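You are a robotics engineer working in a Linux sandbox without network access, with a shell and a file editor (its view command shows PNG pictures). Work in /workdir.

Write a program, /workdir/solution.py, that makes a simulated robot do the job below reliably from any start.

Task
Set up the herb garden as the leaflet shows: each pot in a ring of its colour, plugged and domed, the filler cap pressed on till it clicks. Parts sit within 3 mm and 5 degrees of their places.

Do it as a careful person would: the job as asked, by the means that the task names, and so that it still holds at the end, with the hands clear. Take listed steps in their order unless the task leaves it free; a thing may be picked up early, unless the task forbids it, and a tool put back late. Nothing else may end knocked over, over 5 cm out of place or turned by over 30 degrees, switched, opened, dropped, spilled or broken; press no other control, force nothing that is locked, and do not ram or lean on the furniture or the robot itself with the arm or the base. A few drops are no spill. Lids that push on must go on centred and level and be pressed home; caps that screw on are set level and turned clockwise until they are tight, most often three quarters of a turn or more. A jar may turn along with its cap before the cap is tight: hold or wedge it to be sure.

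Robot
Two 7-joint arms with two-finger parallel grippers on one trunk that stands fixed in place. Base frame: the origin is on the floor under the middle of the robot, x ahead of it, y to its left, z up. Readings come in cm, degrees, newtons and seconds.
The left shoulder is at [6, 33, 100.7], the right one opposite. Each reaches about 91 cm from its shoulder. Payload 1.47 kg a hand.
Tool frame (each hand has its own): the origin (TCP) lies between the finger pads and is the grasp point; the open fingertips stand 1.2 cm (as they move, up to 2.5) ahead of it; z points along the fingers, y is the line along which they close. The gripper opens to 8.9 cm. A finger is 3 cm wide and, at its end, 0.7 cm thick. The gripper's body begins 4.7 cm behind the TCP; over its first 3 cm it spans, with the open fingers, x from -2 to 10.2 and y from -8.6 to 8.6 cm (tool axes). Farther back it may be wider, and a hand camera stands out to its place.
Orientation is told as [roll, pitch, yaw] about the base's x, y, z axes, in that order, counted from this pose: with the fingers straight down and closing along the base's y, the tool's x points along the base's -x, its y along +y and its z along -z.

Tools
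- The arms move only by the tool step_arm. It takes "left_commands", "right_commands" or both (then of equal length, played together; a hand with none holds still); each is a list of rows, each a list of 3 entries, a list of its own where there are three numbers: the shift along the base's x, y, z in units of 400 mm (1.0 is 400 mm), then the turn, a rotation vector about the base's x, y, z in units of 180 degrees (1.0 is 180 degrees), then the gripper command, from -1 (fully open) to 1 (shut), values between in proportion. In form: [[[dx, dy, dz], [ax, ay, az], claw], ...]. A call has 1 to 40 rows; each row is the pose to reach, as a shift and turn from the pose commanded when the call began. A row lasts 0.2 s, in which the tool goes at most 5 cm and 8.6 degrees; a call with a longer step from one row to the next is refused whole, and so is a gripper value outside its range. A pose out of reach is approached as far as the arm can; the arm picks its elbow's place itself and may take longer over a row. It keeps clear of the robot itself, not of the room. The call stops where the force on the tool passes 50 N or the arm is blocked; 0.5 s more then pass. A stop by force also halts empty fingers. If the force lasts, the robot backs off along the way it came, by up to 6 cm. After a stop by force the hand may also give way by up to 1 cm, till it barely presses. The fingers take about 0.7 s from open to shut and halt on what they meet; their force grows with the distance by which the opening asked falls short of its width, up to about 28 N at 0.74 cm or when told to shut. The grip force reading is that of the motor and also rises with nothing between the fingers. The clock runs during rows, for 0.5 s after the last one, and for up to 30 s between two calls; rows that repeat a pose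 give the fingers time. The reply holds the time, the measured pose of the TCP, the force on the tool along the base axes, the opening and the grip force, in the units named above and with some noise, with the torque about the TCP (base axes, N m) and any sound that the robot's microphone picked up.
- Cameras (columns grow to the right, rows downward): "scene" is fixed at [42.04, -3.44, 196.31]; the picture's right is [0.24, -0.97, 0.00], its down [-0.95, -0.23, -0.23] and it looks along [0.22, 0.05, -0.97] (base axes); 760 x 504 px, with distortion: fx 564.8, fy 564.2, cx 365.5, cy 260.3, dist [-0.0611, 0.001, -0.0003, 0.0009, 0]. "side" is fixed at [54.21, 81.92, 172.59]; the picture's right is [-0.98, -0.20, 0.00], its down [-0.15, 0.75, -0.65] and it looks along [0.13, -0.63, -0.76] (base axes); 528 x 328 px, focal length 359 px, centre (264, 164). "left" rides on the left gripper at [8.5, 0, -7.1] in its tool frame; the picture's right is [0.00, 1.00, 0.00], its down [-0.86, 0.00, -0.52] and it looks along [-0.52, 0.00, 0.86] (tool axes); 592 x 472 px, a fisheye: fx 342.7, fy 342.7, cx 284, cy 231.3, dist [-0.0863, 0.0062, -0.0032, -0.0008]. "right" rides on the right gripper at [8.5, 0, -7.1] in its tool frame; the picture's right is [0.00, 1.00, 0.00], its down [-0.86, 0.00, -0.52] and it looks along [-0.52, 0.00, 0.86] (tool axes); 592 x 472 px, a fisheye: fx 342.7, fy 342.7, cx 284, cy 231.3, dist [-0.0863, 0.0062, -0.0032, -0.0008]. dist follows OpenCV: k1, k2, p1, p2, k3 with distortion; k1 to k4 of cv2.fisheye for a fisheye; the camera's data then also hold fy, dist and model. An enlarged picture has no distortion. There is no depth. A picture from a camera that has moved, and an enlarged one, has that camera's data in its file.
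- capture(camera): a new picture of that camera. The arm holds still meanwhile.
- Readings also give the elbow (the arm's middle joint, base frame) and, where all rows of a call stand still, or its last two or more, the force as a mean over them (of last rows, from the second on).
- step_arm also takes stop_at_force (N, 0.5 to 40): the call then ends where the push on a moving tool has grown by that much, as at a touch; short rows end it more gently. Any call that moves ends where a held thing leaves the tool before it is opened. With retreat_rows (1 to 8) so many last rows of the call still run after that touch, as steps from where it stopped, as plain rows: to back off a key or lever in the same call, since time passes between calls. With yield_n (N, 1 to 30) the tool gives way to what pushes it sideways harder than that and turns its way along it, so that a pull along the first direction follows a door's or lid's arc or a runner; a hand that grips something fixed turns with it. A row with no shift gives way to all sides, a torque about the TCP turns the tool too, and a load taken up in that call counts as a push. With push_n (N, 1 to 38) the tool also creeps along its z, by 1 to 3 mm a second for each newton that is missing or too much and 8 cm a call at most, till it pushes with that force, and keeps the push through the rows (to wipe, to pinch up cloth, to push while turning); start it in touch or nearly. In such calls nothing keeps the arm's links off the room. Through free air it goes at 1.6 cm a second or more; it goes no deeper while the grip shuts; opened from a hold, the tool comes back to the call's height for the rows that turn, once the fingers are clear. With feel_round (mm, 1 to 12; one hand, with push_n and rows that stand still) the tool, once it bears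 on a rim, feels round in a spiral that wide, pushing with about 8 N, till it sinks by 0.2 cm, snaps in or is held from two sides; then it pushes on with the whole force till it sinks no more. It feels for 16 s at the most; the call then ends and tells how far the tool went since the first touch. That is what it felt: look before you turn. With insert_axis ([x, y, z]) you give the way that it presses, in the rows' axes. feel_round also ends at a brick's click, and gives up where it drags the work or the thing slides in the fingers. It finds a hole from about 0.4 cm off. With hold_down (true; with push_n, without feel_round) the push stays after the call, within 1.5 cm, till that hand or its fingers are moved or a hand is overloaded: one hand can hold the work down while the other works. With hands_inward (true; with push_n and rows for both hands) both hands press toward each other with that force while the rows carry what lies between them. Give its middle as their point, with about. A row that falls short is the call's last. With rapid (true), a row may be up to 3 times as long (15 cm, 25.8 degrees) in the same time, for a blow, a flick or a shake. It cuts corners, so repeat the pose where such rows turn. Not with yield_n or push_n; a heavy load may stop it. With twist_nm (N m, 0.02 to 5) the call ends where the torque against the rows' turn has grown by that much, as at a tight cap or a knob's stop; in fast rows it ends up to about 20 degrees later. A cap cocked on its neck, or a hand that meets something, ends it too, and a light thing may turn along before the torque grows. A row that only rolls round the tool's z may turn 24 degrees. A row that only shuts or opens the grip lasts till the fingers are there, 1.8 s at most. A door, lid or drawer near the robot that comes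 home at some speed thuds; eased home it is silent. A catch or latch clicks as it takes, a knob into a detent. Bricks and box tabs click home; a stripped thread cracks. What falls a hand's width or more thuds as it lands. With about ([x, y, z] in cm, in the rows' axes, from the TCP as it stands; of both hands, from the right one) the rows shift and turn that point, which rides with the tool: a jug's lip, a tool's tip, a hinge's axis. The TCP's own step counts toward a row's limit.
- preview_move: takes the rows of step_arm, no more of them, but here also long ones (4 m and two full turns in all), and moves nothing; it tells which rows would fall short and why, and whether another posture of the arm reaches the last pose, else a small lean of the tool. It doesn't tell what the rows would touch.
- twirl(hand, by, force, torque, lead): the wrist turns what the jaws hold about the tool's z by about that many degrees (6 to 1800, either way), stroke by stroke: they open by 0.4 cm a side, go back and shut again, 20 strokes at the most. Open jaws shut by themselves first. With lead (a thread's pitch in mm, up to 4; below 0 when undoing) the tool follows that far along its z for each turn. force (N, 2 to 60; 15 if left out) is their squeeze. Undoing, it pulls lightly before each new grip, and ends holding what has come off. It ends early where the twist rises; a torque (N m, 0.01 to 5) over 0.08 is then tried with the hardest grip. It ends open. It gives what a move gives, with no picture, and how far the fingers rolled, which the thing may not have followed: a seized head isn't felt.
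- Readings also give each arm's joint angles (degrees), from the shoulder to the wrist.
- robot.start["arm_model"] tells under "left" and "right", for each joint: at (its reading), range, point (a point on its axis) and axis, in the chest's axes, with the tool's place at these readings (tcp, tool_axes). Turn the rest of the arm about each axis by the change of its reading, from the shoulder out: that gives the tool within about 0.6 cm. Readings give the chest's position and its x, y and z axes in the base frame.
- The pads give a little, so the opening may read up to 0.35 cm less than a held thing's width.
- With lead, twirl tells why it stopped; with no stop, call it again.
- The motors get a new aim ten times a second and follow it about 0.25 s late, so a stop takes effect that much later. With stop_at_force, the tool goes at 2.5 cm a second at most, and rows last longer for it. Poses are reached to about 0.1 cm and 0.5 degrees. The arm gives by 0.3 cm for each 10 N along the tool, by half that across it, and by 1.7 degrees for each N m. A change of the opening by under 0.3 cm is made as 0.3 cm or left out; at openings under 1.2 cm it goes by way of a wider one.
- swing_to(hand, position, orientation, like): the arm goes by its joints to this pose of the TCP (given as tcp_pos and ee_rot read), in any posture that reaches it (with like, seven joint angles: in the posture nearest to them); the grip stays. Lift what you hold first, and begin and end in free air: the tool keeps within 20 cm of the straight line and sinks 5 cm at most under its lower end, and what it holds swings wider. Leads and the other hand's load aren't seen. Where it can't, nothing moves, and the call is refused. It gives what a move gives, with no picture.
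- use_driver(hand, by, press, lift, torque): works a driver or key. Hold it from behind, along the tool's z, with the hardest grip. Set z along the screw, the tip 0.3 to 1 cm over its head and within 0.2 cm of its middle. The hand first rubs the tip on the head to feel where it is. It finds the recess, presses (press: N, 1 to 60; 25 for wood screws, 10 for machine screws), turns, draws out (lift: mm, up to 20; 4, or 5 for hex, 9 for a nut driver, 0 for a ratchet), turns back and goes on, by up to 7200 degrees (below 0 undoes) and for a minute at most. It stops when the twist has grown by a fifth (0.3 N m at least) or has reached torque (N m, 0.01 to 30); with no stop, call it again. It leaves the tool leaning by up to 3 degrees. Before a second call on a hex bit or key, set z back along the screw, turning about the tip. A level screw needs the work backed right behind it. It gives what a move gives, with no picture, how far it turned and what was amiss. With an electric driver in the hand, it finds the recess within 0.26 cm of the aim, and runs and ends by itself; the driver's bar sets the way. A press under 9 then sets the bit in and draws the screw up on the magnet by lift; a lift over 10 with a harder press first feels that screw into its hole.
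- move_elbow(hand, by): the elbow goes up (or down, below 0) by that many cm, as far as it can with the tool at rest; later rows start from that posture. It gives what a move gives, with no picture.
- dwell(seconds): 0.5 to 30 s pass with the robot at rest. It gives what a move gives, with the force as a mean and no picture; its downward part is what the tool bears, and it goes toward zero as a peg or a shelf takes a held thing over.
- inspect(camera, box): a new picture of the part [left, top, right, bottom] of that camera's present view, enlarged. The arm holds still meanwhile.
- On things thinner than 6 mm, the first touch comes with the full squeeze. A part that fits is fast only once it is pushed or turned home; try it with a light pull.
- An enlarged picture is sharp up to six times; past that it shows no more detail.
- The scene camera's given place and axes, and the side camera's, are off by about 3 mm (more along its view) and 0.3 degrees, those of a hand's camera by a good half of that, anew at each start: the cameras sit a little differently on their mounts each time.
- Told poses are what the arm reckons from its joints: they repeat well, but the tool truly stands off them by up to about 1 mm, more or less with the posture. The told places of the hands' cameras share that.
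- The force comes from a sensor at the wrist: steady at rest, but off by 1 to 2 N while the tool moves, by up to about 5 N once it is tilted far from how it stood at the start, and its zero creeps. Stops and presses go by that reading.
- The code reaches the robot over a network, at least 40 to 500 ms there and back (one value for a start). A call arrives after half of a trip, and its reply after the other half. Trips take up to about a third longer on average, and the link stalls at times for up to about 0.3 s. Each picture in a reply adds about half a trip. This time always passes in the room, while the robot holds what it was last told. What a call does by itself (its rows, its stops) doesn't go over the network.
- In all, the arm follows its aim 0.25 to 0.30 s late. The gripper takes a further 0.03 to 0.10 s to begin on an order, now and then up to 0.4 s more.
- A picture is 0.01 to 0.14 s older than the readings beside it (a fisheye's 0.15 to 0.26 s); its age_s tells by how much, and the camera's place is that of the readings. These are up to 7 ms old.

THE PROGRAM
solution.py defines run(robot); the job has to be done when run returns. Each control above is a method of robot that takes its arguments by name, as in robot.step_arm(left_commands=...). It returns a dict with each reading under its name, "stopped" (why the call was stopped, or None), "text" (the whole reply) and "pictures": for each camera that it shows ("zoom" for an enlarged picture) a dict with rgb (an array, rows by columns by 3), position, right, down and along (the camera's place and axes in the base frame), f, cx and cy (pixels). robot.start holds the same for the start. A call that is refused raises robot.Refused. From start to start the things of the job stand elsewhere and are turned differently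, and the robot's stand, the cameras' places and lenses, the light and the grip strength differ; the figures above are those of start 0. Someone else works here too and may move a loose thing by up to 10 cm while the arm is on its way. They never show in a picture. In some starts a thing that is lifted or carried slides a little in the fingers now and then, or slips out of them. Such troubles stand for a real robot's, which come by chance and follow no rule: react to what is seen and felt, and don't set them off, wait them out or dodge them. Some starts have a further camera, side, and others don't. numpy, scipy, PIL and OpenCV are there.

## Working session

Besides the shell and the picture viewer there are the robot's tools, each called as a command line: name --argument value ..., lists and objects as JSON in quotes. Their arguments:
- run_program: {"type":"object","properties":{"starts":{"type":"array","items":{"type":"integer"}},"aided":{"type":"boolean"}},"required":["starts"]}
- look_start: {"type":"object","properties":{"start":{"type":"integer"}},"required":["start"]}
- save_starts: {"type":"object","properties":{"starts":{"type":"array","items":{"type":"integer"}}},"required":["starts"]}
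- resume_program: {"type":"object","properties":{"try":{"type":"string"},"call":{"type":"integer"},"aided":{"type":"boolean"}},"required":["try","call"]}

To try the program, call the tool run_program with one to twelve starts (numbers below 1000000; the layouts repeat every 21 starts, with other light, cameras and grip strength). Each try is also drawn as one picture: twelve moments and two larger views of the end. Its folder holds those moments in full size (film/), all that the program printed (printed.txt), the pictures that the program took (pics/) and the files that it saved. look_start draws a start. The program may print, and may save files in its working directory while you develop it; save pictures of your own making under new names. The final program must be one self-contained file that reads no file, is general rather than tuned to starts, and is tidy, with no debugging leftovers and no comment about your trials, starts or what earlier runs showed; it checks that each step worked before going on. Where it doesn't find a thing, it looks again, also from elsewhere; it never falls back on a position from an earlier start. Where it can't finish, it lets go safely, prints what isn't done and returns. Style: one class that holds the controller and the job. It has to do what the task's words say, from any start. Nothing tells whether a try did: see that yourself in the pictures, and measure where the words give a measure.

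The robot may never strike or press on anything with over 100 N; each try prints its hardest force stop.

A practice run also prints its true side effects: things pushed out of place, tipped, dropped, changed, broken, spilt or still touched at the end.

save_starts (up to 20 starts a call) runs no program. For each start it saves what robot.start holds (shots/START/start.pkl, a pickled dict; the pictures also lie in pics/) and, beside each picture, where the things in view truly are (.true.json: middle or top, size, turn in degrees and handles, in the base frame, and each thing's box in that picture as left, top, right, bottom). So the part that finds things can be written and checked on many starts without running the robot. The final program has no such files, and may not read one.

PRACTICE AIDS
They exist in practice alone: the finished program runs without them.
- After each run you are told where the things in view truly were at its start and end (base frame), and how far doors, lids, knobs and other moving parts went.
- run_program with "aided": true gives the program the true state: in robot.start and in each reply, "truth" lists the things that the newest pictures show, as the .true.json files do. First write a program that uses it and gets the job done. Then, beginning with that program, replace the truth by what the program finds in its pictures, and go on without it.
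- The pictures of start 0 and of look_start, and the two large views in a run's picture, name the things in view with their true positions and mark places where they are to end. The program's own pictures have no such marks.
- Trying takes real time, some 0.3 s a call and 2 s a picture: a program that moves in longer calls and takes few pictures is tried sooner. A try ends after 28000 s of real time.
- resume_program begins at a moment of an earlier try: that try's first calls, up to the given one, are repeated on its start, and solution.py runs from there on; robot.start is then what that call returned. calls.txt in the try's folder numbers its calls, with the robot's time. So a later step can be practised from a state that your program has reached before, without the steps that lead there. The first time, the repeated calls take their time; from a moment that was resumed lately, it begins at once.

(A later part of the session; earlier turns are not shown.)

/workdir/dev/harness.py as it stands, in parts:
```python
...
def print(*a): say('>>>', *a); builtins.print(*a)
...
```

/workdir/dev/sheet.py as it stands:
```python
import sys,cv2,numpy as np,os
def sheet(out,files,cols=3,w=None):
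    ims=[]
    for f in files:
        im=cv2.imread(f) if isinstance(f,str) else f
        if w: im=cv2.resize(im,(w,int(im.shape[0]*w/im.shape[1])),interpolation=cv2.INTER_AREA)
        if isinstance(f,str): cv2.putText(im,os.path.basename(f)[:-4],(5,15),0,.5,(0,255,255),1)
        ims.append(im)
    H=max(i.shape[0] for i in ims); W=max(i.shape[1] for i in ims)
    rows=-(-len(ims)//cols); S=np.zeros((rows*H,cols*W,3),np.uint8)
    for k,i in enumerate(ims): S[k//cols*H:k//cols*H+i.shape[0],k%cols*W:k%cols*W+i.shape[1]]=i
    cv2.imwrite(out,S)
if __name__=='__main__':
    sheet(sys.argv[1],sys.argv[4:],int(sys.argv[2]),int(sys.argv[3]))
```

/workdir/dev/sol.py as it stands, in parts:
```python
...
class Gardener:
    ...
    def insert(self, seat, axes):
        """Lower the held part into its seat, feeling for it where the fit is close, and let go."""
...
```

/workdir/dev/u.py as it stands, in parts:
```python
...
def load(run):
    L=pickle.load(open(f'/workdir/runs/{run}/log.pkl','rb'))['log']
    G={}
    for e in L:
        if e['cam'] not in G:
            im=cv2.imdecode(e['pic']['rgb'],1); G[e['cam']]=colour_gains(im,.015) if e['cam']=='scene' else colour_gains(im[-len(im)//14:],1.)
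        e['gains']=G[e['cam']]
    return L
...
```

```bash
cd /workdir; sed -n 760,1199p dev/sol.py
```

```text
        """Measure the tank, the deck or both in one: where it is thought to be, else where some camera finds it."""
        shape = SHAPES[kind]
        stances = [(self.table + height, turn(yaw * UP)) for height in heights for yaw in range(-30, 31, 3)]
        for source in ("memory", "scene", "hand")[known is None:]:
            tries = [known] if source == "memory" else sorted(
                (frame for pic, centre, half in self.overviews(True, source == "hand")
                 for frame in search(pic, shape, shape.colours, centre, half, stances)), key=lambda frame: -frame.score)
            for guess in tries[:1] + [frame for frame in tries if apart(frame.place, tries[0].place) > 6][:1]:
                thing = Record(kind=kind, colour=None, place=guess.place, axes=guess.axes)
                self.use(self.nearest_hand(thing.place + [0, 15, 0]), thing.place)
                pics = self.look_twice(thing)
                seen = self.identify([self.uncovered(pic) for pic in pics], thing, stances,
                                     leeway(1, 1, 4 if kind == "deck" else 0, 3))
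                if seen.match > 0.5:
                    thing.place, thing.axes = seen.place, seen.axes
                    return thing, pics
        raise RuntimeError(f"the {kind} can't be found")

    def survey(self, by_hand=False):
        """List the loose parts that are still needed. Where upright ones don't suffice, look for fallen ones."""
        self.parts = [part for part in self.parts if self.seat_under(part)]
        needs = Counter(sort_of(seat) for seat in self.seats if seat.tries > 0 and not seat.filled)
        needs -= Counter(sort_of(part) for part in self.parts)
        found = {sort: [] for sort in needs}
        for fallen in (False, True):
            lacking = [sort for sort, need in needs.items() if sum(part.sure for part in found[sort]) < need]
            for pic, centre, half in self.overviews(False, by_hand) if lacking else ():
                pic = pic if fallen else dict(pic, earlier=None)
                for sort in lacking:
                    parts = found[sort] + self.spot_parts(pic, centre, half, *sort, fallen)
                    found[sort] = distinct(sorted(parts, key=lambda part: (not part.sure, -part.quality)))
        for sort, need in needs.items():
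            self.parts += found[sort][:need]

    def spot_parts(self, pic, centre, half, kind, colour, fallen):
        """What looks like loose parts of one sort in a patch of an overview. Places tried in vain count for less."""
        shape, found = SHAPES[kind], []
        floors = [self.table + TRAY_FLOOR] + [self.garden.place[2]] * (fallen and apart(centre, self.garden.place) < 30)
        stances = [resting(kind, floor, axes) for floor in floors for axes in (LYING if fallen else [LEVEL])]
        taken = [project(pic, middle_of(thing)) for thing in self.seated() + self.parts if thing.kind == kind]
        for frame in search(pic, shape, [colour], centre, half + 1, stances):
            middle = placed(frame, shape.middle)
            pixel, near = project(pic, middle), 2.5 * scale_at(pic, middle)
            if len(found) < 14 and (fallen or frame.score > 0.4) and all(apart(pixel, other) > near for other in taken):
                taken.append(pixel)
                seen = fit([pic], shape, frame, leeway(0.4, 0.05, 8 * fallen))
                doubts = sum(other == kind and apart(middle, place) < 2.5 for other, place in self.doubts)
                quality = frame.score * seen.match * 0.6**doubts
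                sure = quality > 0.35 and not fallen
                found.append(Record(kind=kind, colour=colour, place=seen.place, axes=seen.axes, doubts=doubts, sure=sure,
                                    quality=quality * (1 if sure or fallen else 0.4)))
        return [part for part in found if part.quality > 0.06]

    def on_deck(self, part):
        return bool((np.abs(placed(inverse(self.garden), middle_of(part)) - SHAPES["deck"].middle)[:2] < [9, 14]).all())

    def forget(self, part):
        self.parts = [other for other in self.parts if other is not part]

    def measure(self, part, pics):
        """Find out just how a loose part stands or lies."""
        shape, thought, on_deck = SHAPES[part.kind], middle_of(part), self.on_deck(part)
        floor = self.garden.place[2] if on_deck else self.table + TRAY_FLOOR
        seen = self.identify(pics, part, [resting(part.kind, floor, axes) for axes in LYING[:2]], leeway(0.5, 0.7, 6))
        if seen.match < 0.65 or 6 < lean_of(seen) < 174:
            floors = [floor, floor + 1.5, floor - 1.5] if on_deck else [floor]
            upset = self.identify(pics, part, [resting(part.kind, z, axes) for z in floors for axes in LYING],
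                                  leeway(0.5, 1.0, 12, 12))
            seen = upset if upset.match > 1.1 * seen.match else seen
        others = [middle_of(thing) for thing in self.seated() if thing.kind == part.kind]
        if (seen.match < (0.5 if on_deck or upright(seen) else 0.62)
                or any(apart(placed(seen, shape.middle), other) < 1.5 for other in others)):
            self.forget(part)
            raise RuntimeError(f"the {part.kind} isn't where it was seen")
        if upright(seen):
            seen = fit(pics, shape, pose(placed(seen, shape.middle) - shape.middle), leeway(0.3, 0.4), 0.2)
        part.place, part.axes = seen.place, seen.axes
        error = (middle_of(part) - thought) * [1, 1, 0]
        if np.linalg.norm(error) < 2 and not on_deck:
            for other in self.parts:
                other.place = other.place + error * (other is not part)

    def uncovered(self, pic):
        """The picture with the opaque parts on the deck and in the hand left out."""
        things = self.seated()
        if self.load:
            things.append(Record(kind=self.load.part.kind, **vars(nested(self.tool(), self.load.hold))))
        return masked(pic, [np.maximum(placed(thing, body), [-np.inf, -np.inf, self.garden.place[2]])
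                            for thing in things if thing.kind != "dome" for body in SHAPES[thing.kind].bodies])

    def refit_garden(self, pics):
        """Follow the small shifts of the light tank."""
        seen = fit([self.uncovered(pic) for pic in pics], SHAPES["garden"], self.garden, leeway(0.3, 0, 0, 0.4), 0.5)
        if seen.match > 0.45:
            self.garden = pose(seen.place, seen.axes)
        elif 0 < seen.match < 0.3:
            raise RuntimeError("the garden isn't where it was")

    def sits(self, seat, pics):
        """Whether some pictures show a part in its seat."""
        frame = self.seat_frame(seat)
        seen = fit(pics, TOPS[seat.kind], frame, leeway(0.3, 0.3))
        return seen.match > 0.6 and apart(seen.place, frame.place) < 0.3 and abs(seen.place[2] - frame.place[2]) < 0.5

    def review(self):
        """Measure the garden anew, and open the seats whose uppermost part doesn't look right."""
        self.garden, pics = self.find_large("garden", [DECK_ON_TANK], self.garden)
        for seat in [seat for seat in self.seats if seat.filled and not any(other.filled for other in self.stack(seat, 1))]:
            if not (seat.kind == "cap" and self.clicked or self.sits(seat, pics)):
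                self.reopen(seat)

    def reopen(self, seat):
        seat.filled = False
        self.parts.append(Record(kind=seat.kind, colour=seat.colour, doubts=0, **vars(self.seat_frame(seat))))

    # ------------------------------------------------------------ planning

    def seat_frame(self, seat):
        return pose(placed(self.garden, seat.at))

    def seated(self):
        return [Record(kind=seat.kind, **vars(self.seat_frame(seat))) for seat in self.seats if seat.filled]

    def stack(self, seat, way):
        """The seats right above (1) or below (-1) a seat."""
        return [other for other in self.seats if apart(other.at, seat.at) < 1 and way * (other.at[2] - seat.at[2]) > 0]

    def seat_under(self, part):
        """The open seat that a loose part has been left at, if any."""
        return next((seat for seat in self.seats if sort_of(seat) == sort_of(part) and not seat.filled
                     and apart(part.place, self.seat_frame(seat).place) < 1.5), None)

    def posts(self, without=None):
        """All that is known to stand on the table, and the table itself, as upright posts."""
        posts = [[70, 0, 500, self.table + TRAY_FLOOR, 0]] + [post_of(thing) for thing in self.parts + self.seated() if thing is not without]
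        if self.garden:
            deck = self.garden.place[2]
            posts += [[*at[:2], 3.4, deck, 0] for at in placed(self.garden, lattice([-5.2, 0, 5.2], np.linspace(-8.7, 12.2, 5), [0]))]
            posts += [[*self.garden.place[:2], 1.05, deck + 2.8, 0]] * bool(self.seats)
        return np.array(posts)

    def spin_costs(self, hand, frame, grip, width, without):
        """What it costs to have the tool in a grip on a part in a frame, for each spin round the part's axis."""
        posts = self.posts(without)
        gap = np.linalg.norm(posts[:, :2] - frame.place[:2], axis=1)
        posts = posts[(gap - posts[:, 2] < 14) & ((gap > 0.9) | (posts[:, 2] > 3))]
        points, costs = hand_points(width), []
        for spin in SPINS:
            tool = nested(nested(frame, spin), grip)
            cost = strain(hand, tool)
            if cost < np.inf:
                room = clearance(placed(tool, points), posts)
                cost += 4 * max(0, 0.7 - room) + 15 * max(0, -room) if room > -0.4 else np.inf
                cost += 3 * sum(apart(miss.place, tool.place) < 2.5 and abs(miss.axes[:, 1] @ tool.axes[:, 1]) > 0.8
                                for miss in self.misses)
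            costs.append(cost)
        return np.array(costs)

    def plans(self, part, goals):
        """Ways to bring a part into one of some frames (each with its cost), the best first."""
        plans = []
        for hand, (base, width, grip) in product(SHOULDERS, grips_for(part)):
            taking = self.spin_costs(hand, part, grip, width + GRIPS[part.kind].room, part)
            for cost, goal in goals if taking.min() < np.inf else []:
                leaving = self.spin_costs(hand, goal, grip, width + 0.7, part)
                i, j = [np.argmin(taking + leaving)] * 2 if part.kind == "deck" else (taking.argmin(), leaving.argmin())
                cost += base + taking[i] + leaving[j] + 0.4 * (hand != self.hand)
                if cost < np.inf:
                    plans.append(Record(cost=cost, hand=hand, width=width, grip=nested(SPINS[i], grip),
                                        end=nested(goal, SPINS[j - i])))
        return sorted(plans, key=lambda plan: plan.cost)

    def stopovers(self, part, seat):
        """Frames in which a part may be left for a better grip: places that parts have been taken from."""
        posts, target, goals = self.posts(part)[1:], self.seat_frame(seat).place, []
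        hand = min(SHOULDERS, key=lambda hand: apart(target, SHOULDERS[hand]))
        free = [spot for spot in self.spots if not (upright(part) and apart(spot.place, part.place) < 3)
                and (np.linalg.norm(posts[:, :2] - spot.place[:2], axis=1) - posts[:, 2]).min() > 3.5]

        def cost_of(spot):
            return 0.03 * apart(spot.place, part.place) + 0.3 * max(0, apart(spot.place, SHOULDERS[hand]) - 75) + 2 * (spot.kind != part.kind)

        for spot in sorted(free, key=cost_of)[:3]:
            goals.append((10 + cost_of(spot), pose(spot.place)))
            for side in (-100, 100) if lean_of(part) > 40 else ():
                height, axes = resting(part.kind, spot.place[2], leaning(bearing(hand, spot.place) + side, 90))
                goals.append((20 + cost_of(spot), pose([*(spot.place - axes @ SHAPES[part.kind].middle)[:2], height], axes)))
        return goals

    def choose(self, part, goals):
        """The best plan that the arm can follow all the way."""
        for plan in self.plans(part, goals)[:12]:
            self.use(plan.hand, part.place)
            taking, leaving = nested(part, plan.grip), nested(plan.end, plan.grip)
            load = Record(part=part, hold=inverse(plan.grip), width=plan.width)
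            stops = [self.aim] + self.route(self.aim, taking) + self.route(taking, leaving, load)
            rows = [row(self.aim, pose(a.place + share * (b.place - a.place), turn(share * turn_between(a.axes, b.axes)) @ a.axes),
                        1, self.width) for a, b in zip(stops, stops[1:]) for share in (1 / 3, 2 / 3, 1)]
            if "every row is in reach" in self.robot.preview_move(**{self.hand + "_commands": rows})["text"]:
                return plan
        raise RuntimeError(f"there is no way to take the {part.kind} as it lies")

    # ------------------------------------------------------------ handling

    def take(self, part, plan):
        data, tool = GRIPS[part.kind], nested(part, plan.grip)
        self.travel(raised(tool, 3 if upright(part) else 5), plan.width + data.room)
        if self.move(tool, step=0.5, guard=4):
            if self.tool().place[2] > tool.place[2] + (data.slack if upright(part) else 0.8):
                self.misses.append(tool)
                raise RuntimeError(f"the fingers met something on their way to the {part.kind}")
            self.move(raised(self.aim, 0.1))
        self.move(width=plan.width - (0.9 if part.kind == "deck" else 0.45))
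        if not -0.35 < self.opening() - plan.width < (0.2 if upright(part) else 0.5):
            self.misses.append(tool)
            self.move(width=plan.width + data.room)
            raise RuntimeError(f"the fingers missed the {part.kind}")
        hold = nested(inverse(self.tool()), part)
        hold.place[1] = inverse(plan.grip).place[1]
        self.clicked &= part.kind != "cap"
        self.load = Record(part=part, hold=hold, width=self.opening(), origin=pose(part.place, part.axes))
        if upright(part) and part.place[2] < self.table + 1 and all(apart(part.place, spot.place) > 2 for spot in self.spots):
            self.spots.append(Record(kind=part.kind, place=part.place))

    def tool_for(self, frame):
        """The tool pose that brings the held part into a frame."""
        return nested(frame, inverse(self.load.hold))

    def refit_hold(self, pic, freedom, reach):
        """Find out whether the held part has slid in the fingers. Gives how well the picture bears its place out."""
        tool = self.tool()
        seen = fit([pic], SHAPES[self.load.part.kind], nested(tool, self.load.hold), freedom, reach)
        if seen.match > 0.33:
            self.load.hold = nested(inverse(tool), seen)
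        return seen.match

    def lower(self, frame):
        """Lower the held part till it bears on something. Gives how far over the frame that was."""
        tool = self.tool_for(frame)
        self.move(raised(tool, -0.8), step=0.4, guard=3.5)
        return self.tool().place[2] - tool.place[2]

    def release(self):
        part, frame, width = self.load.part, nested(self.tool(), self.load.hold), self.load.width
        part.place, part.axes, self.load = frame.place, frame.axes, None
        self.move(width=width + 0.85)
        self.move(raised(self.aim, 6), step=2)

    def set_down(self, frame):
        self.travel(self.tool_for(raised(frame, 2)))
        self.lower(frame)
        self.release()

    def let_go(self):
        """After a mishap: put back what is still held, or failing that set it down on what lies below."""
        if self.load:
            try:
                self.set_down(self.load.origin)
            except (RuntimeError, self.robot.Refused):
                if self.load:
                    self.move(raised(self.aim, self.table - self.aim.place[2]), step=1, guard=4)
                    self.release()

    def attempt(self, count, step, *arguments):
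        """Repeat a step till it tells that it is done, at most count times."""
        for _ in range(count):
            try:
                if self.unsure and self.seats:
                    self.review()
                    self.survey()
                self.unsure = False
                if step(*arguments):
                    return True
            except (RuntimeError, self.robot.Refused) as trouble:
                print(f"Looking again: {trouble}.")
                self.unsure = True
                self.let_go()
        return False

    # ------------------------------------------------------------ the job

    def seat_deck(self):
        """Put the deck on the tank, low corner first, since it fits closely. Tells whether it sits there."""
        if self.rails:
            deck, _ = self.find_large("deck", [DECK_ON_RAILS, DECK_ON_TANK])
            if apart(deck.place, self.garden.place) < 24:
                self.take(deck, self.choose(deck, [(0, self.rails)]))
                self.set_down(self.rails)
        self.garden, _ = self.find_large("tank", [DECK_ON_TANK], self.garden)
        self.table = self.garden.place[2] - DECK_ON_TANK
        deck, _ = self.find_large("deck", [DECK_ON_RAILS])
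        self.rails = self.rails or pose(deck.place, deck.axes)
        self.take(deck, self.choose(deck, [(0, self.garden)]))

        def deck_at(inward, height, slant):
            axes = turn(slant * np.array([2.0, -3.2, 0.0]))
            return nested(self.garden, pose(DECK_CORNER + [inward, inward, height] - axes @ DECK_CORNER, axes))

        self.travel(self.tool_for(deck_at(0.35, 2.2, 1)))
        if self.refit_hold(self.look(self.garden.place, 16), leeway(0.5, 0.3, 3, 5), 1.2) < 0.6:
            raise RuntimeError("the deck has turned too far in the fingers")
        self.move(self.tool_for(deck_at(0.35, 1.7, 1)), step=1)
        if self.move(self.tool_for(deck_at(0.35, 0.55, 1)), step=0.4, guard=5):
            raise RuntimeError("the deck met the tank's rim")
        self.move(self.tool_for(deck_at(-0.1, 0.55, 1)), step=0.15)
        self.move(self.tool_for(deck_at(-0.1, 0.55, 0)), step=0.2)
        if self.lower(self.garden) > 0.45:
            raise RuntimeError("the deck didn't sink into the tank")
        self.release()
        deck, pics = self.find_large("deck", [DECK_ON_TANK], deck)
        if placed(deck, surface_of("deck"))[:, 2].max() > self.garden.place[2] + 0.65 or apart(deck.place, self.garden.place) > 1:
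            raise RuntimeError("the deck doesn't sit in the tank")
        self.garden = pose(deck.place, turn(turn_between(LEVEL, deck.axes) * UP))
        rings = [max(POT_COLOURS, key=lambda colour: colour_share(pics, placed(deck, circle(2.6, 0, at)), colour)) for at in RINGS]
        self.seats = [Record(kind=kind, colour=colour if kind == "pot" else SHAPES[kind].colours[0],
                             at=at + SEATS[kind].foot * UP, filled=False, tries=9)
                      for kind in SEATS for at, colour in ([(NECK, None)] if kind == "cap" else zip(RINGS, rings))]
        return True

    def part_for(self, seat):
        """The part to try next: one that has been left at the seat, else the leftmost of the surest."""
        for by_hand in (None, False, True):
            if by_hand is not None:
                self.survey(by_hand)
            parts = [part for part in self.parts if sort_of(part) == sort_of(seat) and (self.seat_under(part) or seat) is seat]
            if parts and (by_hand or min(part.doubts for part in parts) < 3):
                part = min(parts, key=lambda part: (self.seat_under(part) is None, part.doubts, not self.on_deck(part),
                                                    not upright(part), -part.place[1]))
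                return part
        seat.tries -= 4
        raise RuntimeError(f"no {seat.kind} can be found")

    def fill(self, seat):
        """Bring a part to a seat, or at least to where it can be taken better. Tells whether it sits there."""
        def goals():
            return [(0, self.seat_frame(seat))] * upright(part) + self.stopovers(part, seat)

        part = self.part_for(seat)
        self.doubts.append((part.kind, middle_of(part)))
        rough = self.plans(part, goals()[:2]) if upright(part) else []
        self.use(rough[0].hand if rough else self.nearest_hand(part.place), part.place)
        pics = self.look_twice(part)
        if self.seat_under(part):
            self.refit_garden(pics)
            seat.filled = self.sits(seat, pics)
        if not seat.filled:
            self.measure(part, pics)
            plan = self.choose(part, goals())
            self.take(part, plan)
            self.doubts.pop()
            if apart(plan.end.place, self.seat_frame(seat).place) > 0.1:
                self.set_down(plan.end)
                return False
            self.insert(seat, plan.end.axes)
            seat.filled = self.sits(seat, [self.look(middle_of(part), 6)])
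        if seat.filled:
            self.forget(part)
        return seat.filled

    def insert(self, seat, axes):
        """Lower the held part into its seat, feeling for it where the fit is close, and let go."""
        def frame(height, aside=0):
            return pose(self.seat_frame(seat).place + aside + height * UP, axes)

        data = SEATS[seat.kind]
        self.travel(self.tool_for(frame(data.rim + 1.3)))
        for again in range(1 if seat.kind == "cap" else 3):
            pic = self.look(frame(data.rim + 1.3).place, 10)
            self.refit_garden([pic])
            self.refit_hold(pic, leeway((0.25, 0.03), 0.25, (1, 4), 1, self.tool().axes), 0.4 + 0.3 * again)
            for aside in data.play * PATTERN[:data.touches]:
                self.move(self.tool_for(frame(data.rim + 0.6, aside)), step=1)
                height = self.lower(frame(0, aside))
                if -0.7 < height < min(0.55 * data.rim, 0.8):
                    return self.release()
                self.move(self.tool_for(frame(data.rim + (0.6 if data.touches > 1 else 1.3), aside)), step=1)
        raise RuntimeError(f"the {seat.kind} doesn't go in")

    def press_cap(self):
        """Press the cap home with the shut fingers, harder and harder. Tells whether it has clicked."""
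        seat, options = self.seats[-1], []
        if self.clicked or not seat.filled:
            return self.clicked
        frame = self.seat_frame(seat)
        for hand in SHOULDERS:
            for tilt in range(20, 61, 5):
                grip = corner_grip(0, 1.9, tilt, 0)
                costs = self.spin_costs(hand, frame, grip, 0, None)
                options.append((costs.min() + 0.03 * tilt + 0.5 * (hand != self.hand), hand, nested(nested(frame, SPINS[costs.argmin()]), grip)))
        _, hand, tool = min(options, key=lambda option: option[0])
        self.use(hand, frame.place)
        self.travel(raised(tool, 2), 0)
        if not self.move(raised(tool, -0.7), step=0.25, guard=3) or self.tool().place[2] > tool.place[2] + 0.45:
            self.reopen(seat)
            raise RuntimeError("the cap isn't on its neck")
        for force in (12, 20, 27, 33, 38):
            self.send([row(tool, tool, 0, 0)] * 8, push_n=force, insert_axis=[0, 0, -1], yield_n=10)
            if self.clicked or self.readings["stopped"]:
                break
        self.send([row(tool, raised(tool, 8), min(i / 8, 1), 0) for i in range(1, 11)])
        self.aim = self.tool()
        return self.clicked

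    def fill_seats(self, kinds):
        """Fill the open seats of some kinds of part in their order. Tells whether a review then finds them filled."""
        seats = [seat for seat in self.seats if seat.kind in kinds]
        self.survey()
        for seat in seats:
            while seat.tries > 0 and not seat.filled and all(other.filled for other in self.stack(seat, -1)):
                if not self.attempt(1, self.fill, seat):
                    seat.tries -= 1
        if "cap" in kinds:
            self.attempt(2, self.press_cap)
        self.review()
        return all(seat.filled for seat in seats)

    def clear_view(self):
        for self.hand in SHOULDERS:
            self.aim = self.tool()
            self.park()
        return True

    def withdraw(self):
        self.park()
        return True

    def run(self):
        if self.attempt(3, self.clear_view) and self.attempt(6, self.seat_deck):
            for stage in range(len(SEATS)):
                self.earlier.clear()
                self.attempt(3, self.fill_seats, list(SEATS)[:stage + 1])
        self.unsure = False
        self.attempt(3, self.withdraw)
        undone = [f"a {seat.kind} isn't in its seat" for seat in self.seats if not seat.filled]
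        undone += ["the deck isn't on the tank"] * (not self.seats) + ["the cap hasn't clicked"] * (not self.clicked)
        print("Not done: " + "; ".join(undone) + "." if undone else "The herb garden is set up.")


def run(robot):
    Gardener(robot).run()
```

```bash
cd /workdir; cat dev/r.sh dev/after.sh dev/harness.py dev/x_drop.py dev/build.py; ls shots; ls shots/3 shots/3/pics; python3 -c "
import json
d=json.load(open('shots/3/pics/000_scene.true.json'))
print(type(d))
for t in (d if isinstance(d,list) else d.get('things',d)): print(t)
"
```

```text
#!/bin/bash
# summary of runs: r.sh 015
for d in /workdir/runs/$1_start*; do echo "--- $(basename $d) calls $(wc -l < $d/calls.txt)"; f=$d/log.txt
grep -n -E '^>>>|Traceback|Error|HEARD|REFUSED|sits.*False' $f | sed -E 's/ q \[[^]]*\]//; s/ +/ /g' | cut -c1-170
echo "lower: $(grep 'lower \[' $f | awk '{printf "%s ", $5}')"
done
#!/bin/bash
# after.sh RUN 'pattern' N : compact log after a pattern
awk -v p="$2" '$0~p{f=1} f' /workdir/runs/$1/log.txt | grep -v -E 'overviews<|whole_scene|held|sits|look_from<|swing<|travel<|find_large<|garden m' | sed -E 's/ q \[[^]]*\]//; s/ +/ /g' | cut -c1-150 | head -${3:-60}


# ================================================================ harness (development only)
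import sys, pickle, time, builtins, traceback
LOGF = open('log.txt', 'w'); LOG = []; TRUTH = [None]; JOB = [None]
def say(*a): builtins.print(*a, file=LOGF, flush=True)
def print(*a): say('>>>', *a); builtins.print(*a)
def r2(v, n=2): return np.round(np.asarray(v, float), n).tolist()
def caller(skip=()):
    f = sys._getframe(2); names = []
    while f and len(names) < 3:
        n = f.f_code.co_name
        if not n.startswith(('<', 'w_')) and n not in skip: names.append(n)
        f = f.f_back
    return '<'.join(names)
LIMIT = [900]; COUNT = [0]
class Enough(BaseException): pass
NAMES = dict(garden='deck', tank='tank', deck='deck', pot='net pot', plug='plug', dome='dome', cap='filler cap')
def true_near(kind, frame, truth):
    T = [t for t in truth or [] if NAMES[kind] in t['name']]
    if not T: return ''
    m = placed(frame, SHAPES[kind].middle)
    t = min(T, key=lambda t: apart(t['centre'], m))
    if apart(t['centre'], m) > 4: return 'true: none near'
    z = frame.place[2] - t['foot_top_z'][0] - {'tank': 5, 'deck': .6, 'garden': .6}.get(kind, 0)
    s = f"err {r2(m[:2] - t['centre'][:2])} dz {z:.2f} truetilt {t.get('tilt')}"
    if kind in ('tank', 'deck', 'garden'): s += f" dyaw {np.degrees(np.arctan2(frame.axes[1, 0], frame.axes[0, 0])) - t['yaw'] - 90:.1f}"
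    return s
HOOK = [lambda robot, name, k: getattr(robot, name)(**k)]
class Proxy:
    def __init__(s, robot): s.r = robot; s.start = robot.start; s.Refused = robot.Refused; TRUTH[0] = robot.start.get('truth')
    def __getattr__(s, name):
        def w_call(**k):
            COUNT[0] += 1
            if COUNT[0] > LIMIT[0]: raise Enough()
            try: r = HOOK[0](s.r, name, k)
            except s.Refused as e: say('REFUSED', name, e); raise
            if r.get('truth'): TRUTH[0] = r['truth']
            j = JOB[0]
            if name in ('step_arm', 'swing_to'):
                h = j.hand; t = tool_of(r, h)
                say(f"  {caller(('move', 'send'))} {h[0]} {r2(t.place)} w {r[h + '_width']} {r[h + '_grip_force']} F {r[h + '_wrist_force']} q {np.round(r[h + '_joint angles']).astype(int).tolist()} t {r['clock']}",
                    ('STOP ' + r['stopped'][:75]) if r['stopped'] else '', ('HEARD ' + r['heard']) if r.get('heard') else '', ('TEXT ' + ' '.join(l for l in r['text'].split('\n') if not l.startswith(('left', 'right', 'chest', 'clock')))) if 'feel_round' in k else '')
                if j.load and r.get('truth'): say('        held', true_near(j.load.part.kind, nested(t, j.load.hold), r['truth']))
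            elif name == 'preview_move':
                if 'every row is in reach' not in r['text']: say('  PREVIEW', r['text'][:400])
            elif name in ('inspect', 'capture'):
                pic = list(r['pictures'].values())[0]; pic['index'] = len(LOG)
                LOG.append(dict(tag=caller(('enlarge', 'look', 'look_from', 'look_twice')), cam=k['camera'], pic=dict(pic, rgb=cv2.imencode('.png', pic['rgb'])[1]), truth=r.get('truth'), hand=j.hand,
                                state={k: v for k, v in j.readings.items() if k not in ('pictures', 'arm_model', 'truth')}, errors=dict(j.camera_errors), fits=[],
                                garden=j.garden and pose(j.garden.place, j.garden.axes), seats=[dict(vars(x)) for x in j.seats],
                                load=j.load and dict(kind=j.load.part.kind, hold=j.load.hold)))
                say('  PIC', len(LOG) - 1, LOG[-1]['tag'], k['camera'])
            return r
        return w_call
_fit = fit
def w_fit(pics, shape, start, freedom, *a, **k):
    r = _fit(pics, shape, start, freedom, *a, **k)
    kind = next((n for n, s in list(SHAPES.items()) + list(TOPS.items()) if s is shape), None); who = caller()
    if not who.startswith('spot_parts'): LOG[pics[-1]['index']]['fits'].append(dict(kind=kind, top=any(s is shape for s in TOPS.values()), who=who, start=pose(start.place, start.axes), out=r, pics=[p['index'] for p in pics]))
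    if not who.startswith(('spot_parts', 'identify')):
        say(f"    fit {who} {kind} m {r.match:.2f} n {r.support:.0f} moved {r2(r.place - start.place)} {r2(turn_between(start.axes, r.axes), 1)}", true_near(kind, r, TRUTH[0]) if kind else '')
    return r
fit = w_fit
def wrap(name, show):
    f = getattr(Gardener, name)
    def w_method(self, *a, **k):
        t = time.process_time(); r = f(self, *a, **k); say(f"== {name} [{time.process_time() - t:.1f}s]", show(self, r, *a)); return r
    setattr(Gardener, name, w_method)
def tilt_az(plan, part):
    o = []
    for f in (part, plan.end):
        t = nested(f, plan.grip); o.append((round(float(np.degrees(np.arctan2(t.axes[0, 1], -t.axes[1, 1])))), round(float(np.degrees(np.arctan2(t.axes[2, 0], -t.axes[2, 2]))))))
    return o
wrap('identify', lambda s, r, pics, thing, st, fr: f"{thing.kind} m {r.match:.2f} n {r.support:.0f} " + (f"{r2(r.place)} lean {lean_of(r):.1f} " + true_near(thing.kind, r, TRUTH[0]) if r.match else ''))
wrap('survey', lambda s, r, *a: ' '.join(f"\n      {p.colour} {p.kind} {r2(middle_of(p), 1)} lean {lean_of(p):.0f} q {getattr(p, 'quality', 0):.2f}{'' if getattr(p, 'sure', 0) else '?'}" for p in s.parts))
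wrap('choose', lambda s, r, part, goals: f"{part.kind} {r.hand} cost {r.cost:.2f} az/tilt {tilt_az(r, part)} to {r2(r.end.place, 1)} lean {lean_of(r.end):.0f}")
wrap('lower', lambda s, r, *a: f"dz {r:.2f}")
wrap('sits', lambda s, r, seat, *a: f"{seat.kind} {r}")
wrap('fill', lambda s, r, seat: f"{seat.colour} {seat.kind} {r}\n")
#EXTRA
def run(robot):
    JOB[0] = Gardener(Proxy(robot))
    try: JOB[0].run()
    except Enough: print('CALL LIMIT')
    except BaseException: say(traceback.format_exc()); raise
    finally:
        import resource; say('MAXRSS', resource.getrusage(resource.RUSAGE_SELF).ru_maxrss // 1024, 'cpu', time.process_time())
        pickle.dump(dict(log=LOG), open('log.pkl', 'wb'))
LIMIT[0] = 1500
DROPS = {}; SEEN = {}
def plan_drops(robot):
    rng = np.random.default_rng(int(robot.start['pictures']['scene']['rgb'].sum()) % 99991)
    for kind, n, p in (('deck', 1, .3), ('pot', 6, 1), ('plug', 6, 1), ('dome', 6, 1), ('cap', 1, .7)):
        if rng.random() < p: DROPS[kind] = (int(rng.integers(n)), rng.random())
    DROPS[None] = None; say('DROPS', DROPS)
def w_hook(robot, name, k):
    if not DROPS: plan_drops(robot)
    j = JOB[0]
    if name == 'step_arm' and j.load and j.load.part.kind in DROPS and sys._getframe(4).f_code.co_name == 'travel':
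        kind = j.load.part.kind; key = j.hand + '_commands'; rows = k[key]
        if np.hypot(*rows[-1][0][:2]) > 0.1:
            SEEN[kind] = SEEN.get(kind, -1) + 1
            if SEEN[kind] == DROPS[kind][0]:
                n = int(DROPS[kind][1] * (len(rows) - 1)); claw = rows[0][2]
                new = rows[:n] + [[r[0], r[1], claw - 0.35] for r in rows[n:n + 2]]
                robot.step_arm(**{key: new})
                r = dict(robot.step_arm(**{key: [[[0, 0, 0], [0, 0, 0], claw]] * 3}))
                r['stopped'] = 'the held thing left the tool'; print('TEST DROP', kind, r2(r[j.hand + '_tcp_pos'], 0))
                return r
    return getattr(robot, name)(**k)
HOOK[0] = w_hook
import sys
s=open('/workdir/dev/sol.py').read()
if len(sys.argv)>1:
    h=open('/workdir/dev/harness.py').read()
    for e in sys.argv[2:]: h=h.replace('#EXTRA',open('/workdir/dev/'+e).read()+'\n#EXTRA')
    s+=h
compile(s,'solution.py','exec'); open('/workdir/solution.py','w').write(s)
0
1
10
1010
1018
11
115
12
13
14
15
16
17
18
19
2
21
22
28
29
3
30
31
36
4
5
50
52
6
7
71
73
8
9
92
94
shots/3:
pics
start.pkl

shots/3/pics:
000_left.json
000_left.png
000_left.true.json
000_right.json
000_right.png
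000_right.true.json
000_scene.json
000_scene.png
000_scene.true.json
000_side.json
000_side.png
000_side.true.json
<class 'dict'>
{'name': 'herb garden tank', 'centre': [76.2, 13.0, 78.7], 'size': [27.0, 16.5, 5.5], 'yaw': -90.0, 'tilt': 0, 'foot_top_z': [76.0, 81.5], 'box': [345, 151, 466, 278]}
{'name': 'pot deck', 'centre': [78.2, 43.0, 79.3], 'size': [26.0, 15.5, 3.4], 'yaw': -90.0, 'tilt': 0, 'foot_top_z': [77.6, 81.0], 'box': [291, 75, 395, 175]}
{'name': 'green net pot', 'centre': [58.0, 52.0, 78.5], 'size': [5.2, 5.2, 4.3], 'yaw': -90.0, 'tilt': 0, 'foot_top_z': [76.4, 80.7], 'box': [247, 123, 267, 145]}
{'name': 'peat plug', 'centre': [62.1, 23.5, 78.9], 'size': [3.3, 3.3, 5.1], 'yaw': -90.0, 'tilt': 0, 'foot_top_z': [76.4, 81.5], 'box': [323, 199, 337, 219]}
{'name': 'grow dome', 'centre': [59.0, -9.5, 78.7], 'size': [5.2, 5.2, 4.6], 'yaw': 72.0, 'tilt': 0, 'foot_top_z': [76.4, 80.9], 'box': [388, 318, 411, 342]}
{'name': 'yellow net pot', 'centre': [57.7, 35.8, 78.5], 'size': [5.2, 5.2, 4.3], 'yaw': 169.0, 'tilt': 0, 'foot_top_z': [76.4, 80.7], 'box': [278, 171, 299, 192]}
{'name': 'peat plug', 'centre': [57.3, 19.5, 78.9], 'size': [3.3, 3.3, 5.1], 'yaw': -90.0, 'tilt': 0, 'foot_top_z': [76.4, 81.5], 'box': [315, 222, 330, 242]}
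{'name': 'grow dome', 'centre': [66.3, -11.1, 78.7], 'size': [5.2, 5.2, 4.6], 'yaw': -87.0, 'tilt': 0, 'foot_top_z': [76.4, 80.9], 'box': [418, 305, 441, 330]}
{'name': 'purple net pot', 'centre': [65.2, 43.0, 78.5], 'size': [5.2, 5.2, 4.3], 'yaw': -90.0, 'tilt': 0, 'foot_top_z': [76.4, 80.7], 'box': [289, 134, 310, 156]}
{'name': 'peat plug', 'centre': [62.1, 15.5, 78.9], 'size': [3.3, 3.3, 5.1], 'yaw': -90.0, 'tilt': 0, 'foot_top_z': [76.4, 81.5], 'box': [342, 225, 356, 244]}
{'name': 'grow dome', 'centre': [59.2, -16.8, 78.7], 'size': [5.2, 5.2, 4.6], 'yaw': -87.0, 'tilt': 0, 'foot_top_z': [76.4, 80.9], 'box': [406, 344, 431, 368]}
{'name': 'purple net pot', 'centre': [65.2, 52.0, 78.5], 'size': [5.2, 5.2, 4.3], 'yaw': -90.0, 'tilt': 0, 'foot_top_z': [76.4, 80.7], 'box': [271, 110, 291, 131]}
{'name': 'peat plug', 'centre': [57.3, 11.5, 78.9], 'size': [3.3, 3.3, 5.1], 'yaw': -90.0, 'tilt': 0, 'foot_top_z': [76.4, 81.5], 'box': [334, 249, 349, 268]}
{'name': 'grow dome', 'centre': [66.8, -21.9, 78.7], 'size': [5.2, 5.2, 4.6], 'yaw': -87.0, 'tilt': 0, 'foot_top_z': [76.4, 80.9], 'box': [446, 344, 472, 368]}
{'name': 'green net pot', 'centre': [65.2, 34.0, 78.5], 'size': [5.2, 5.2, 4.3], 'yaw': -90.0, 'tilt': 0, 'foot_top_z': [76.4, 80.7], 'box': [308, 160, 329, 182]}
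{'name': 'peat plug', 'centre': [62.1, 7.5, 78.9], 'size': [3.3, 3.3, 5.1], 'yaw': -90.0, 'tilt': 0, 'foot_top_z': [76.4, 81.5], 'box': [361, 251, 375, 270]}
```

View /workdir/start0/pics/000_scene.png

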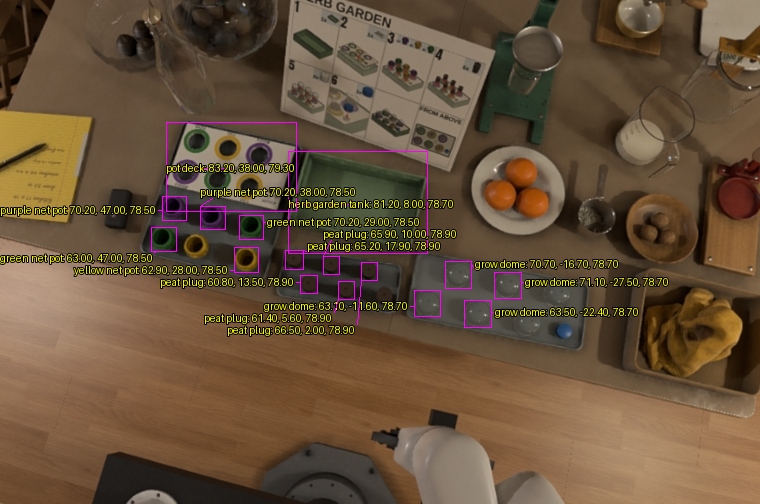

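```bash
cd /workdir; bash dev/r.sh 017 | cut -c1-200 | head -150
```

```text
--- 017_start0 calls 878
133:>>> TEST DROP pot [77.0, 17.0, 90.0]
136:>>> Looking again: the pot slipped out of the fingers.
195:>>> Looking again: the pot isn't where it was seen.
501:>>> TEST DROP plug [85.0, 18.0, 91.0]
504:>>> Looking again: the plug slipped out of the fingers.
850:>>> TEST DROP dome [74.0, 0.0, 91.0]
853:>>> Looking again: the dome slipped out of the fingers.
1170:>>> TEST DROP cap [69.0, -26.0, 91.0]
1173:>>> Looking again: the cap slipped out of the fingers.
1288: press_cap<attempt<fill_seats r [77.56, -2.64, 85.75] w 0.0 21.6 F [-5.5, -3.4, 19.4] t 1120.2 HEARD snap 
1311:>>> The herb garden is set up.
lower: -0.21 -0.16 -0.08 -0.21 -0.08 -0.18 -0.09 -0.14 -0.01 0.03 -0.08 0.02 -0.06 -0.11 0.06 -0.05 -0.15 0.02 0.06 -0.02 0.11 0.17 0.00 0.63 -0.04 
--- 017_start1 calls 907
32:>>> TEST DROP deck [76.0, 11.0, 88.0]
35:>>> Looking again: the deck slipped out of the fingers.
184:>>> TEST DROP pot [71.0, 22.0, 90.0]
187:>>> Looking again: the pot slipped out of the fingers.
567:>>> TEST DROP plug [73.0, 10.0, 92.0]
570:>>> Looking again: the plug slipped out of the fingers.
865:>>> TEST DROP dome [68.0, -8.0, 92.0]
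868:>>> Looking again: the dome slipped out of the fingers.
1103:>>> Looking again: the right hand didn't get where it was sent.
1105:>>> Looking again: the right hand didn't get where it was sent.
1237:>>> TEST DROP cap [63.0, -30.0, 91.0]
1240:>>> Looking again: the cap slipped out of the fingers.
1314: press_cap<attempt<fill_seats r [72.66, -2.68, 85.7] w 0.0 16.8 F [-8.7, -4.1, 25.8] t 1355.4 HEARD snap 
1337:>>> The herb garden is set up.
lower: 0.01 -0.17 -0.15 -0.22 -0.17 -0.24 -0.19 -0.06 -0.22 -0.17 -0.15 -0.08 -0.18 -0.15 -0.19 0.04 -0.10 -0.15 -0.07 -0.04 -0.09 0.01 -0.02 0.98 -0.07 -0.05 
--- 017_start12 calls 774
167:>>> TEST DROP pot [85.0, 15.0, 91.0]
170:>>> Looking again: the pot slipped out of the fingers.
230:== sits [0.0s] pot False
513:>>> TEST DROP plug [70.0, 13.0, 92.0]
516:>>> Looking again: the plug slipped out of the fingers.
748:>>> TEST DROP dome [78.0, 12.0, 90.0]
751:>>> Looking again: the dome slipped out of the fingers.
1142: press_cap<attempt<fill_seats r [77.64, 2.32, 85.72] w 0.0 21.4 F [-8.3, -5.2, 20.1] t 1155.5 HEARD snap 
1165:>>> The herb garden is set up.
lower: -0.25 -0.07 -0.08 -0.03 -0.15 -0.05 -0.09 -0.03 0.03 0.04 -0.05 -0.08 0.15 -0.01 0.00 0.04 0.09 -0.01 0.06 -0.17 0.02 0.07 0.39 -0.17 
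--- 017_start3 calls 877
230:>>> TEST DROP pot [72.0, 27.0, 91.0]
233:>>> Looking again: the pot slipped out of the fingers.
299: take<fill<attempt l [67.09, 56.99, 79.94] w 6.66 0.1 F [0.1, 1.5, 0.3] t 233.9 STOP stopped in row 12 (left hand): the force on the tool changed by as much as HEARD 
441:>>> TEST DROP plug [76.0, 23.0, 91.0]
444:>>> Looking again: the plug slipped out of the fingers.
901:>>> TEST DROP dome [71.0, -7.0, 91.0]
904:>>> Looking again: the dome slipped out of the fingers.
1122:>>> TEST DROP cap [61.0, -30.0, 91.0]
1125:>>> Looking again: the cap slipped out of the fingers.
1216:>>> Looking again: the right hand didn't get where it was sent.
1218:>>> Looking again: the right hand didn't get where it was sent.
1291: press_cap<attempt<fill_seats l [72.53, 1.72, 85.59] w 0.0 21.3 F [-5.1, 3.3, 11.9] t 1053.7 HEARD snap 
1311:>>> The herb garden is set up.
lower: -0.16 -0.18 -0.11 -0.17 -0.18 0.03 -0.17 -0.08 -0.13 -0.05 -0.05 -0.01 0.07 0.15 -0.03 -0.10 -0.10 0.12 -0.09 -0.00 0.12 0.01 -0.00 0.11 0.95 -0.24 
--- 017_start4 calls 1402
133:>>> TEST DROP pot [73.0, 39.0, 90.0]
136:>>> Looking again: the pot slipped out of the fingers.
563:>>> Looking again: the fingers missed the plug.
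620:>>> TEST DROP plug [77.0, 15.0, 92.0]
623:>>> Looking again: the plug slipped out of the fingers.
630:== sits [0.0s] pot False
726:>>> Looking again: the plug doesn't go in.
804:>>> Looking again: the fingers missed the plug.
967:>>> Looking again: the plug doesn't go in.
1106:== sits [0.0s] plug False
1115:>>> Looking again: the fingers missed the plug.
1163:== sits [0.0s] plug False
1173:>>> Looking again: the fingers missed the plug.
1222:== sits [0.0s] plug False
1231:>>> Looking again: the fingers missed the plug.
1279:== sits [0.0s] plug False
1288:>>> Looking again: the fingers missed the plug.
1339:== sits [0.0s] plug False
1348:>>> Looking again: the fingers missed the plug.
1396:== sits [0.0s] plug False
1406:>>> Looking again: the fingers missed the plug.
1668:>>> TEST DROP dome [69.0, -13.0, 92.0]
1671:>>> Looking again: the dome slipped out of the fingers.
1905:>>> TEST DROP cap [72.0, -14.0, 91.0]
1908:>>> Looking again: the cap slipped out of the fingers.
1965:>>> Looking again: there is no way to take the cap as it lies.
2053: press_cap<attempt<fill_seats r [77.29, 2.53, 85.62] w 0.0 21.6 F [-7.8, -2.9, 26.2] t 1846.8 HEARD snap 
2166:>>> Not done: a plug isn't in its seat; a dome isn't in its seat.
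lower: -0.17 -0.17 -0.15 -0.16 -0.14 0.09 0.04 -0.04 -0.14 -0.10 -0.06 -0.10 4.40 3.49 4.29 -0.81 -0.09 0.14 0.96 3.60 3.45 0.07 -0.02 -0.07 -0.10 0.02 -0.07 -0.30 -0.16 
--- 017_start9 calls 777
134:>>> TEST DROP pot [70.0, 31.0, 90.0]
137:>>> Looking again: the pot slipped out of the fingers.
434:>>> TEST DROP plug [62.0, 21.0, 91.0]
437:>>> Looking again: the plug slipped out of the fingers.
830:>>> TEST DROP dome [71.0, 2.0, 91.0]
833:>>> Looking again: the dome slipped out of the fingers.
999:>>> Looking again: the right hand didn't get where it was sent.
1001:>>> Looking again: the right hand didn't get where it was sent.
1146: press_cap<attempt<fill_seats r [72.57, 2.41, 85.74] w 0.0 21.8 F [-8.5, -5.7, 20.4] t 940.3 HEARD snap 
1169:>>> The herb garden is set up.
lower: -0.18 -0.15 -0.12 -0.12 -0.15 -0.18 -0.10 -0.11 -0.10 -0.13 -0.06 -0.13 0.01 0.09 -0.19 -0.10 -0.09 -0.15 0.05 0.22 1.21 -0.00 -0.05 
```

```bash
cd /workdir; cat dev/u.py dev/a11.py; grep -n -i -B22 -A8 'HEARD.*click' runs/017_start3/log.txt | sed -E 's/ +/ /g' | cut -c1-220 | head -70
```

```text
import sys,pickle,glob,json,time; sys.path.insert(0,'/workdir/dev')
from sol import *
from sheet import sheet
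def load(run):
    L=pickle.load(open(f'/workdir/runs/{run}/log.pkl','rb'))['log']
    G={}
    for e in L:
        if e['cam'] not in G:
            im=cv2.imdecode(e['pic']['rgb'],1); G[e['cam']]=colour_gains(im,.015) if e['cam']=='scene' else colour_gains(im[-len(im)//14:],1.)
        e['gains']=G[e['cam']]
    return L
def pic_of(e):
    """the picture as Gardener.look gives it"""
    p=dict(e['pic']); 
    if p['rgb'].ndim<3: p['rgb']=cv2.imdecode(p['rgb'],1)
    p=prepared(p,e['gains'])
    if e['cam']=='scene': return p
    g=Gardener.__new__(Gardener); g.hand=e['cam']; g.readings=e['state']; g.camera_errors=e['errors']; g.enlarge=lambda *a:p; g.robot=Record(dwell=lambda **k:e['state'])
    return g.look(None,None)
def draw(pic,shape=None,frame=None,im=None,k=1,col=(0,0,255),gain=1.4):
    if im is None:
        im=np.clip(pic['rgb'][...,::-1]*gain,0,255).astype(np.uint8); im[pic['clear']<.5]=im[pic['clear']<.5]//2+np.uint8([60,0,0])
        im=cv2.resize(im,None,fx=k,fy=k,interpolation=cv2.INTER_CUBIC)
    if shape is not None:
        own,n,_=contour(pic,shape,frame)
        for u,v in (project(pic,placed(frame,own))+.5)*k-.5: cv2.circle(im,(int(u*8),int(v*8)),8,col,-1,cv2.LINE_AA,3)
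    return im
def foot(t): return np.array([*t['centre'][:2],t['foot_top_z'][0]])
def view(L,i,k=1,gain=1.4):
    e=L[i]; pic=pic_of(e); im=draw(pic,k=k,gain=gain)
    F=[f for x in L[i:i+2] for f in x['fits'] if i in f['pics'] and f['kind']]
    I=[f for f in F if f['who'].startswith('identify')]; F=[f for f in F if not f['who'].startswith(('identify','spot'))]
    if I: F.append(max(I,key=lambda f:f['out'].match*f['out'].support))
    for f in F: draw(pic,(TOPS if f.get('top') else SHAPES)[f['kind']],f['out'],im,k)
    cv2.putText(im,f"{i} {e['tag'].split('<')[0]} "+' '.join(f"{f['out'].match:.2f}" for f in F),(5,22),0,.7,(0,255,255),2); return im
if __name__=='__main__':
    L=load(sys.argv[1]); sheet('/workdir/v/a.png',[view(L,int(i)) for i in sys.argv[4:]],int(sys.argv[2]),int(sys.argv[3]))
import glob,cv2,sys
from sheet import sheet
ims=[]
for s in sys.argv[2:]:
    f=sorted(glob.glob(f'/workdir/runs/{sys.argv[1]}_start{s}/film/*'))[-1]; print(f)
    im=cv2.imread(f); cv2.putText(im,s,(5,30),0,1,(0,255,255),2); ims.append(im)
sheet('/workdir/v/a.png',ims,2,900)
277- brown plug [57.1, 19.5, 79.1] lean 0 q 0.84 
278- brown plug [57.1, 11.6, 79.1] lean 0 q 0.83 
279- brown plug [61.9, 15.6, 79.1] lean 0 q 0.82 
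280- brown plug [61.8, 23.5, 79.1] lean 0 q 0.72 
281- pale dome [59.1, -16.6, 78.7] lean 0 q 0.57 
282- pale dome [59.5, -25.8, 78.7] lean 0 q 0.57 
283- pale dome [58.9, -9.3, 78.7] lean 0 q 0.56 
284- pale dome [66.2, -10.8, 78.7] lean 0 q 0.54 
285- pale dome [67.3, -32.3, 78.7] lean 0 q 0.51 
286- pale dome [66.7, -21.6, 78.7] lean 0 q 0.50 
287- blue cap [58.8, -37.5, 77.4] lean 0 q 0.92
288- swing<use<fill l [45.06, 45.55, 107.67] w 8.87 0.1 F [-0.4, 0.5, -0.4] q [-18, -36, 0, 142, 0, 44, 0] t 218.0 
289- travel<look_from<look_twice l [56.94, 51.38, 92.09] w 8.87 0.1 F [-0.2, 0.3, -0.3] q [-18, 2, -2, 135, 0, 12, 0] t 219.9 
290- PIC 67 fill<attempt<fill_seats left
291- travel<look_from<look_twice l [64.51, 54.06, 92.11] w 8.87 0.0 F [0.0, 0.4, -0.5] q [-18, 16, -2, 118, 1, 17, 0] t 222.4 
292- PIC 68 fill<attempt<fill_seats left
293-== identify [0.1s] pot m 0.29 n 74 [68.06, 55.14, 76.51] lean 6.0 err [-0.08, -0.12] dz 1.81 truetilt 72
294-== identify [0.4s] pot m 0.80 n 110 [69.25, 53.15, 78.03] lean 73.5 err [-0.18, 0.2] dz 3.33 truetilt 72
295-== choose [1.1s] pot left cost 10.95 az/tilt [(-59, 64), (20, -10)] to [65.2, 52.0, 76.3] lean 0
296- travel<take<fill l [65.74, 55.47, 90.98] w 6.66 0.1 F [-0.2, 0.3, -0.4] q [-19, 20, -2, 114, 1, 16, -1] t 226.5 
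297- travel<take<fill l [67.02, 56.92, 91.05] w 6.66 0.1 F [-0.1, 1.3, -2.1] q [-70, 60, 51, 75, 23, 67, -105] t 229.5 
298- travel<take<fill l [67.01, 56.95, 84.62] w 6.66 0.0 F [-0.1, 1.5, -2.2] q [-69, 66, 49, 74, 22, 64, -109] t 230.7 
299: take<fill<attempt l [67.09, 56.99, 79.94] w 6.66 0.1 F [0.1, 1.5, 0.3] q [-67, 70, 47, 72, 20, 62, -112] t 233.9 STOP stopped in row 12 (left hand): the force on the tool changed by as much as HEARD click 
300- take<fill<attempt l [67.07, 56.96, 80.01] w 6.66 0.1 F [0.4, 1.3, -0.1] q [-67, 70, 47, 72, 20, 62, -112] t 234.9 
301- take<fill<attempt l [67.07, 56.97, 80.05] w 5.13 9.4 F [-0.1, 1.1, -0.4] q [-67, 70, 47, 72, 21, 62, -112] t 236.1 
302- travel<set_down<fill l [67.04, 57.0, 83.38] w 5.13 9.4 F [-0.3, 1.5, -2.2] q [-68, 67, 48, 74, 22, 64, -110] t 237.1 
303- held err [-0.23, 0.27] dz 3.39 truetilt 73
304- travel<set_down<fill l [66.45, 54.47, 83.37] w 5.13 9.8 F [-0.1, 0.1, -0.5] q [-6, 30, -12, 114, 27, 8, -21] t 240.9 
305- held err [-0.33, -0.1] dz 2.20 truetilt 40
306- travel<set_down<fill l [65.83, 52.11, 83.34] w 5.13 9.9 F [0.5, 0.3, -0.2] q [-6, 50, -20, 67, 15, 76, -5] t 242.9 
307- held err [-0.09, 0.09] dz -0.06 truetilt 1
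```

```bash
cd /workdir; python3 -c "
import sys; sys.path.insert(0,'dev')
import cv2,pickle
from sheet import sheet
ims=[]
for s in (1,3,4,8,10,12):
    st=pickle.load(open(f'shots/{s}/start.pkl','rb')); im=st['pictures']['scene']['rgb'][...,::-1].copy(); cv2.putText(im,str(s),(5,30),0,1,(0,255,255),2); ims.append(im)
sheet('v/a.png',ims,2,760)
"
```

```text
(no output)
```

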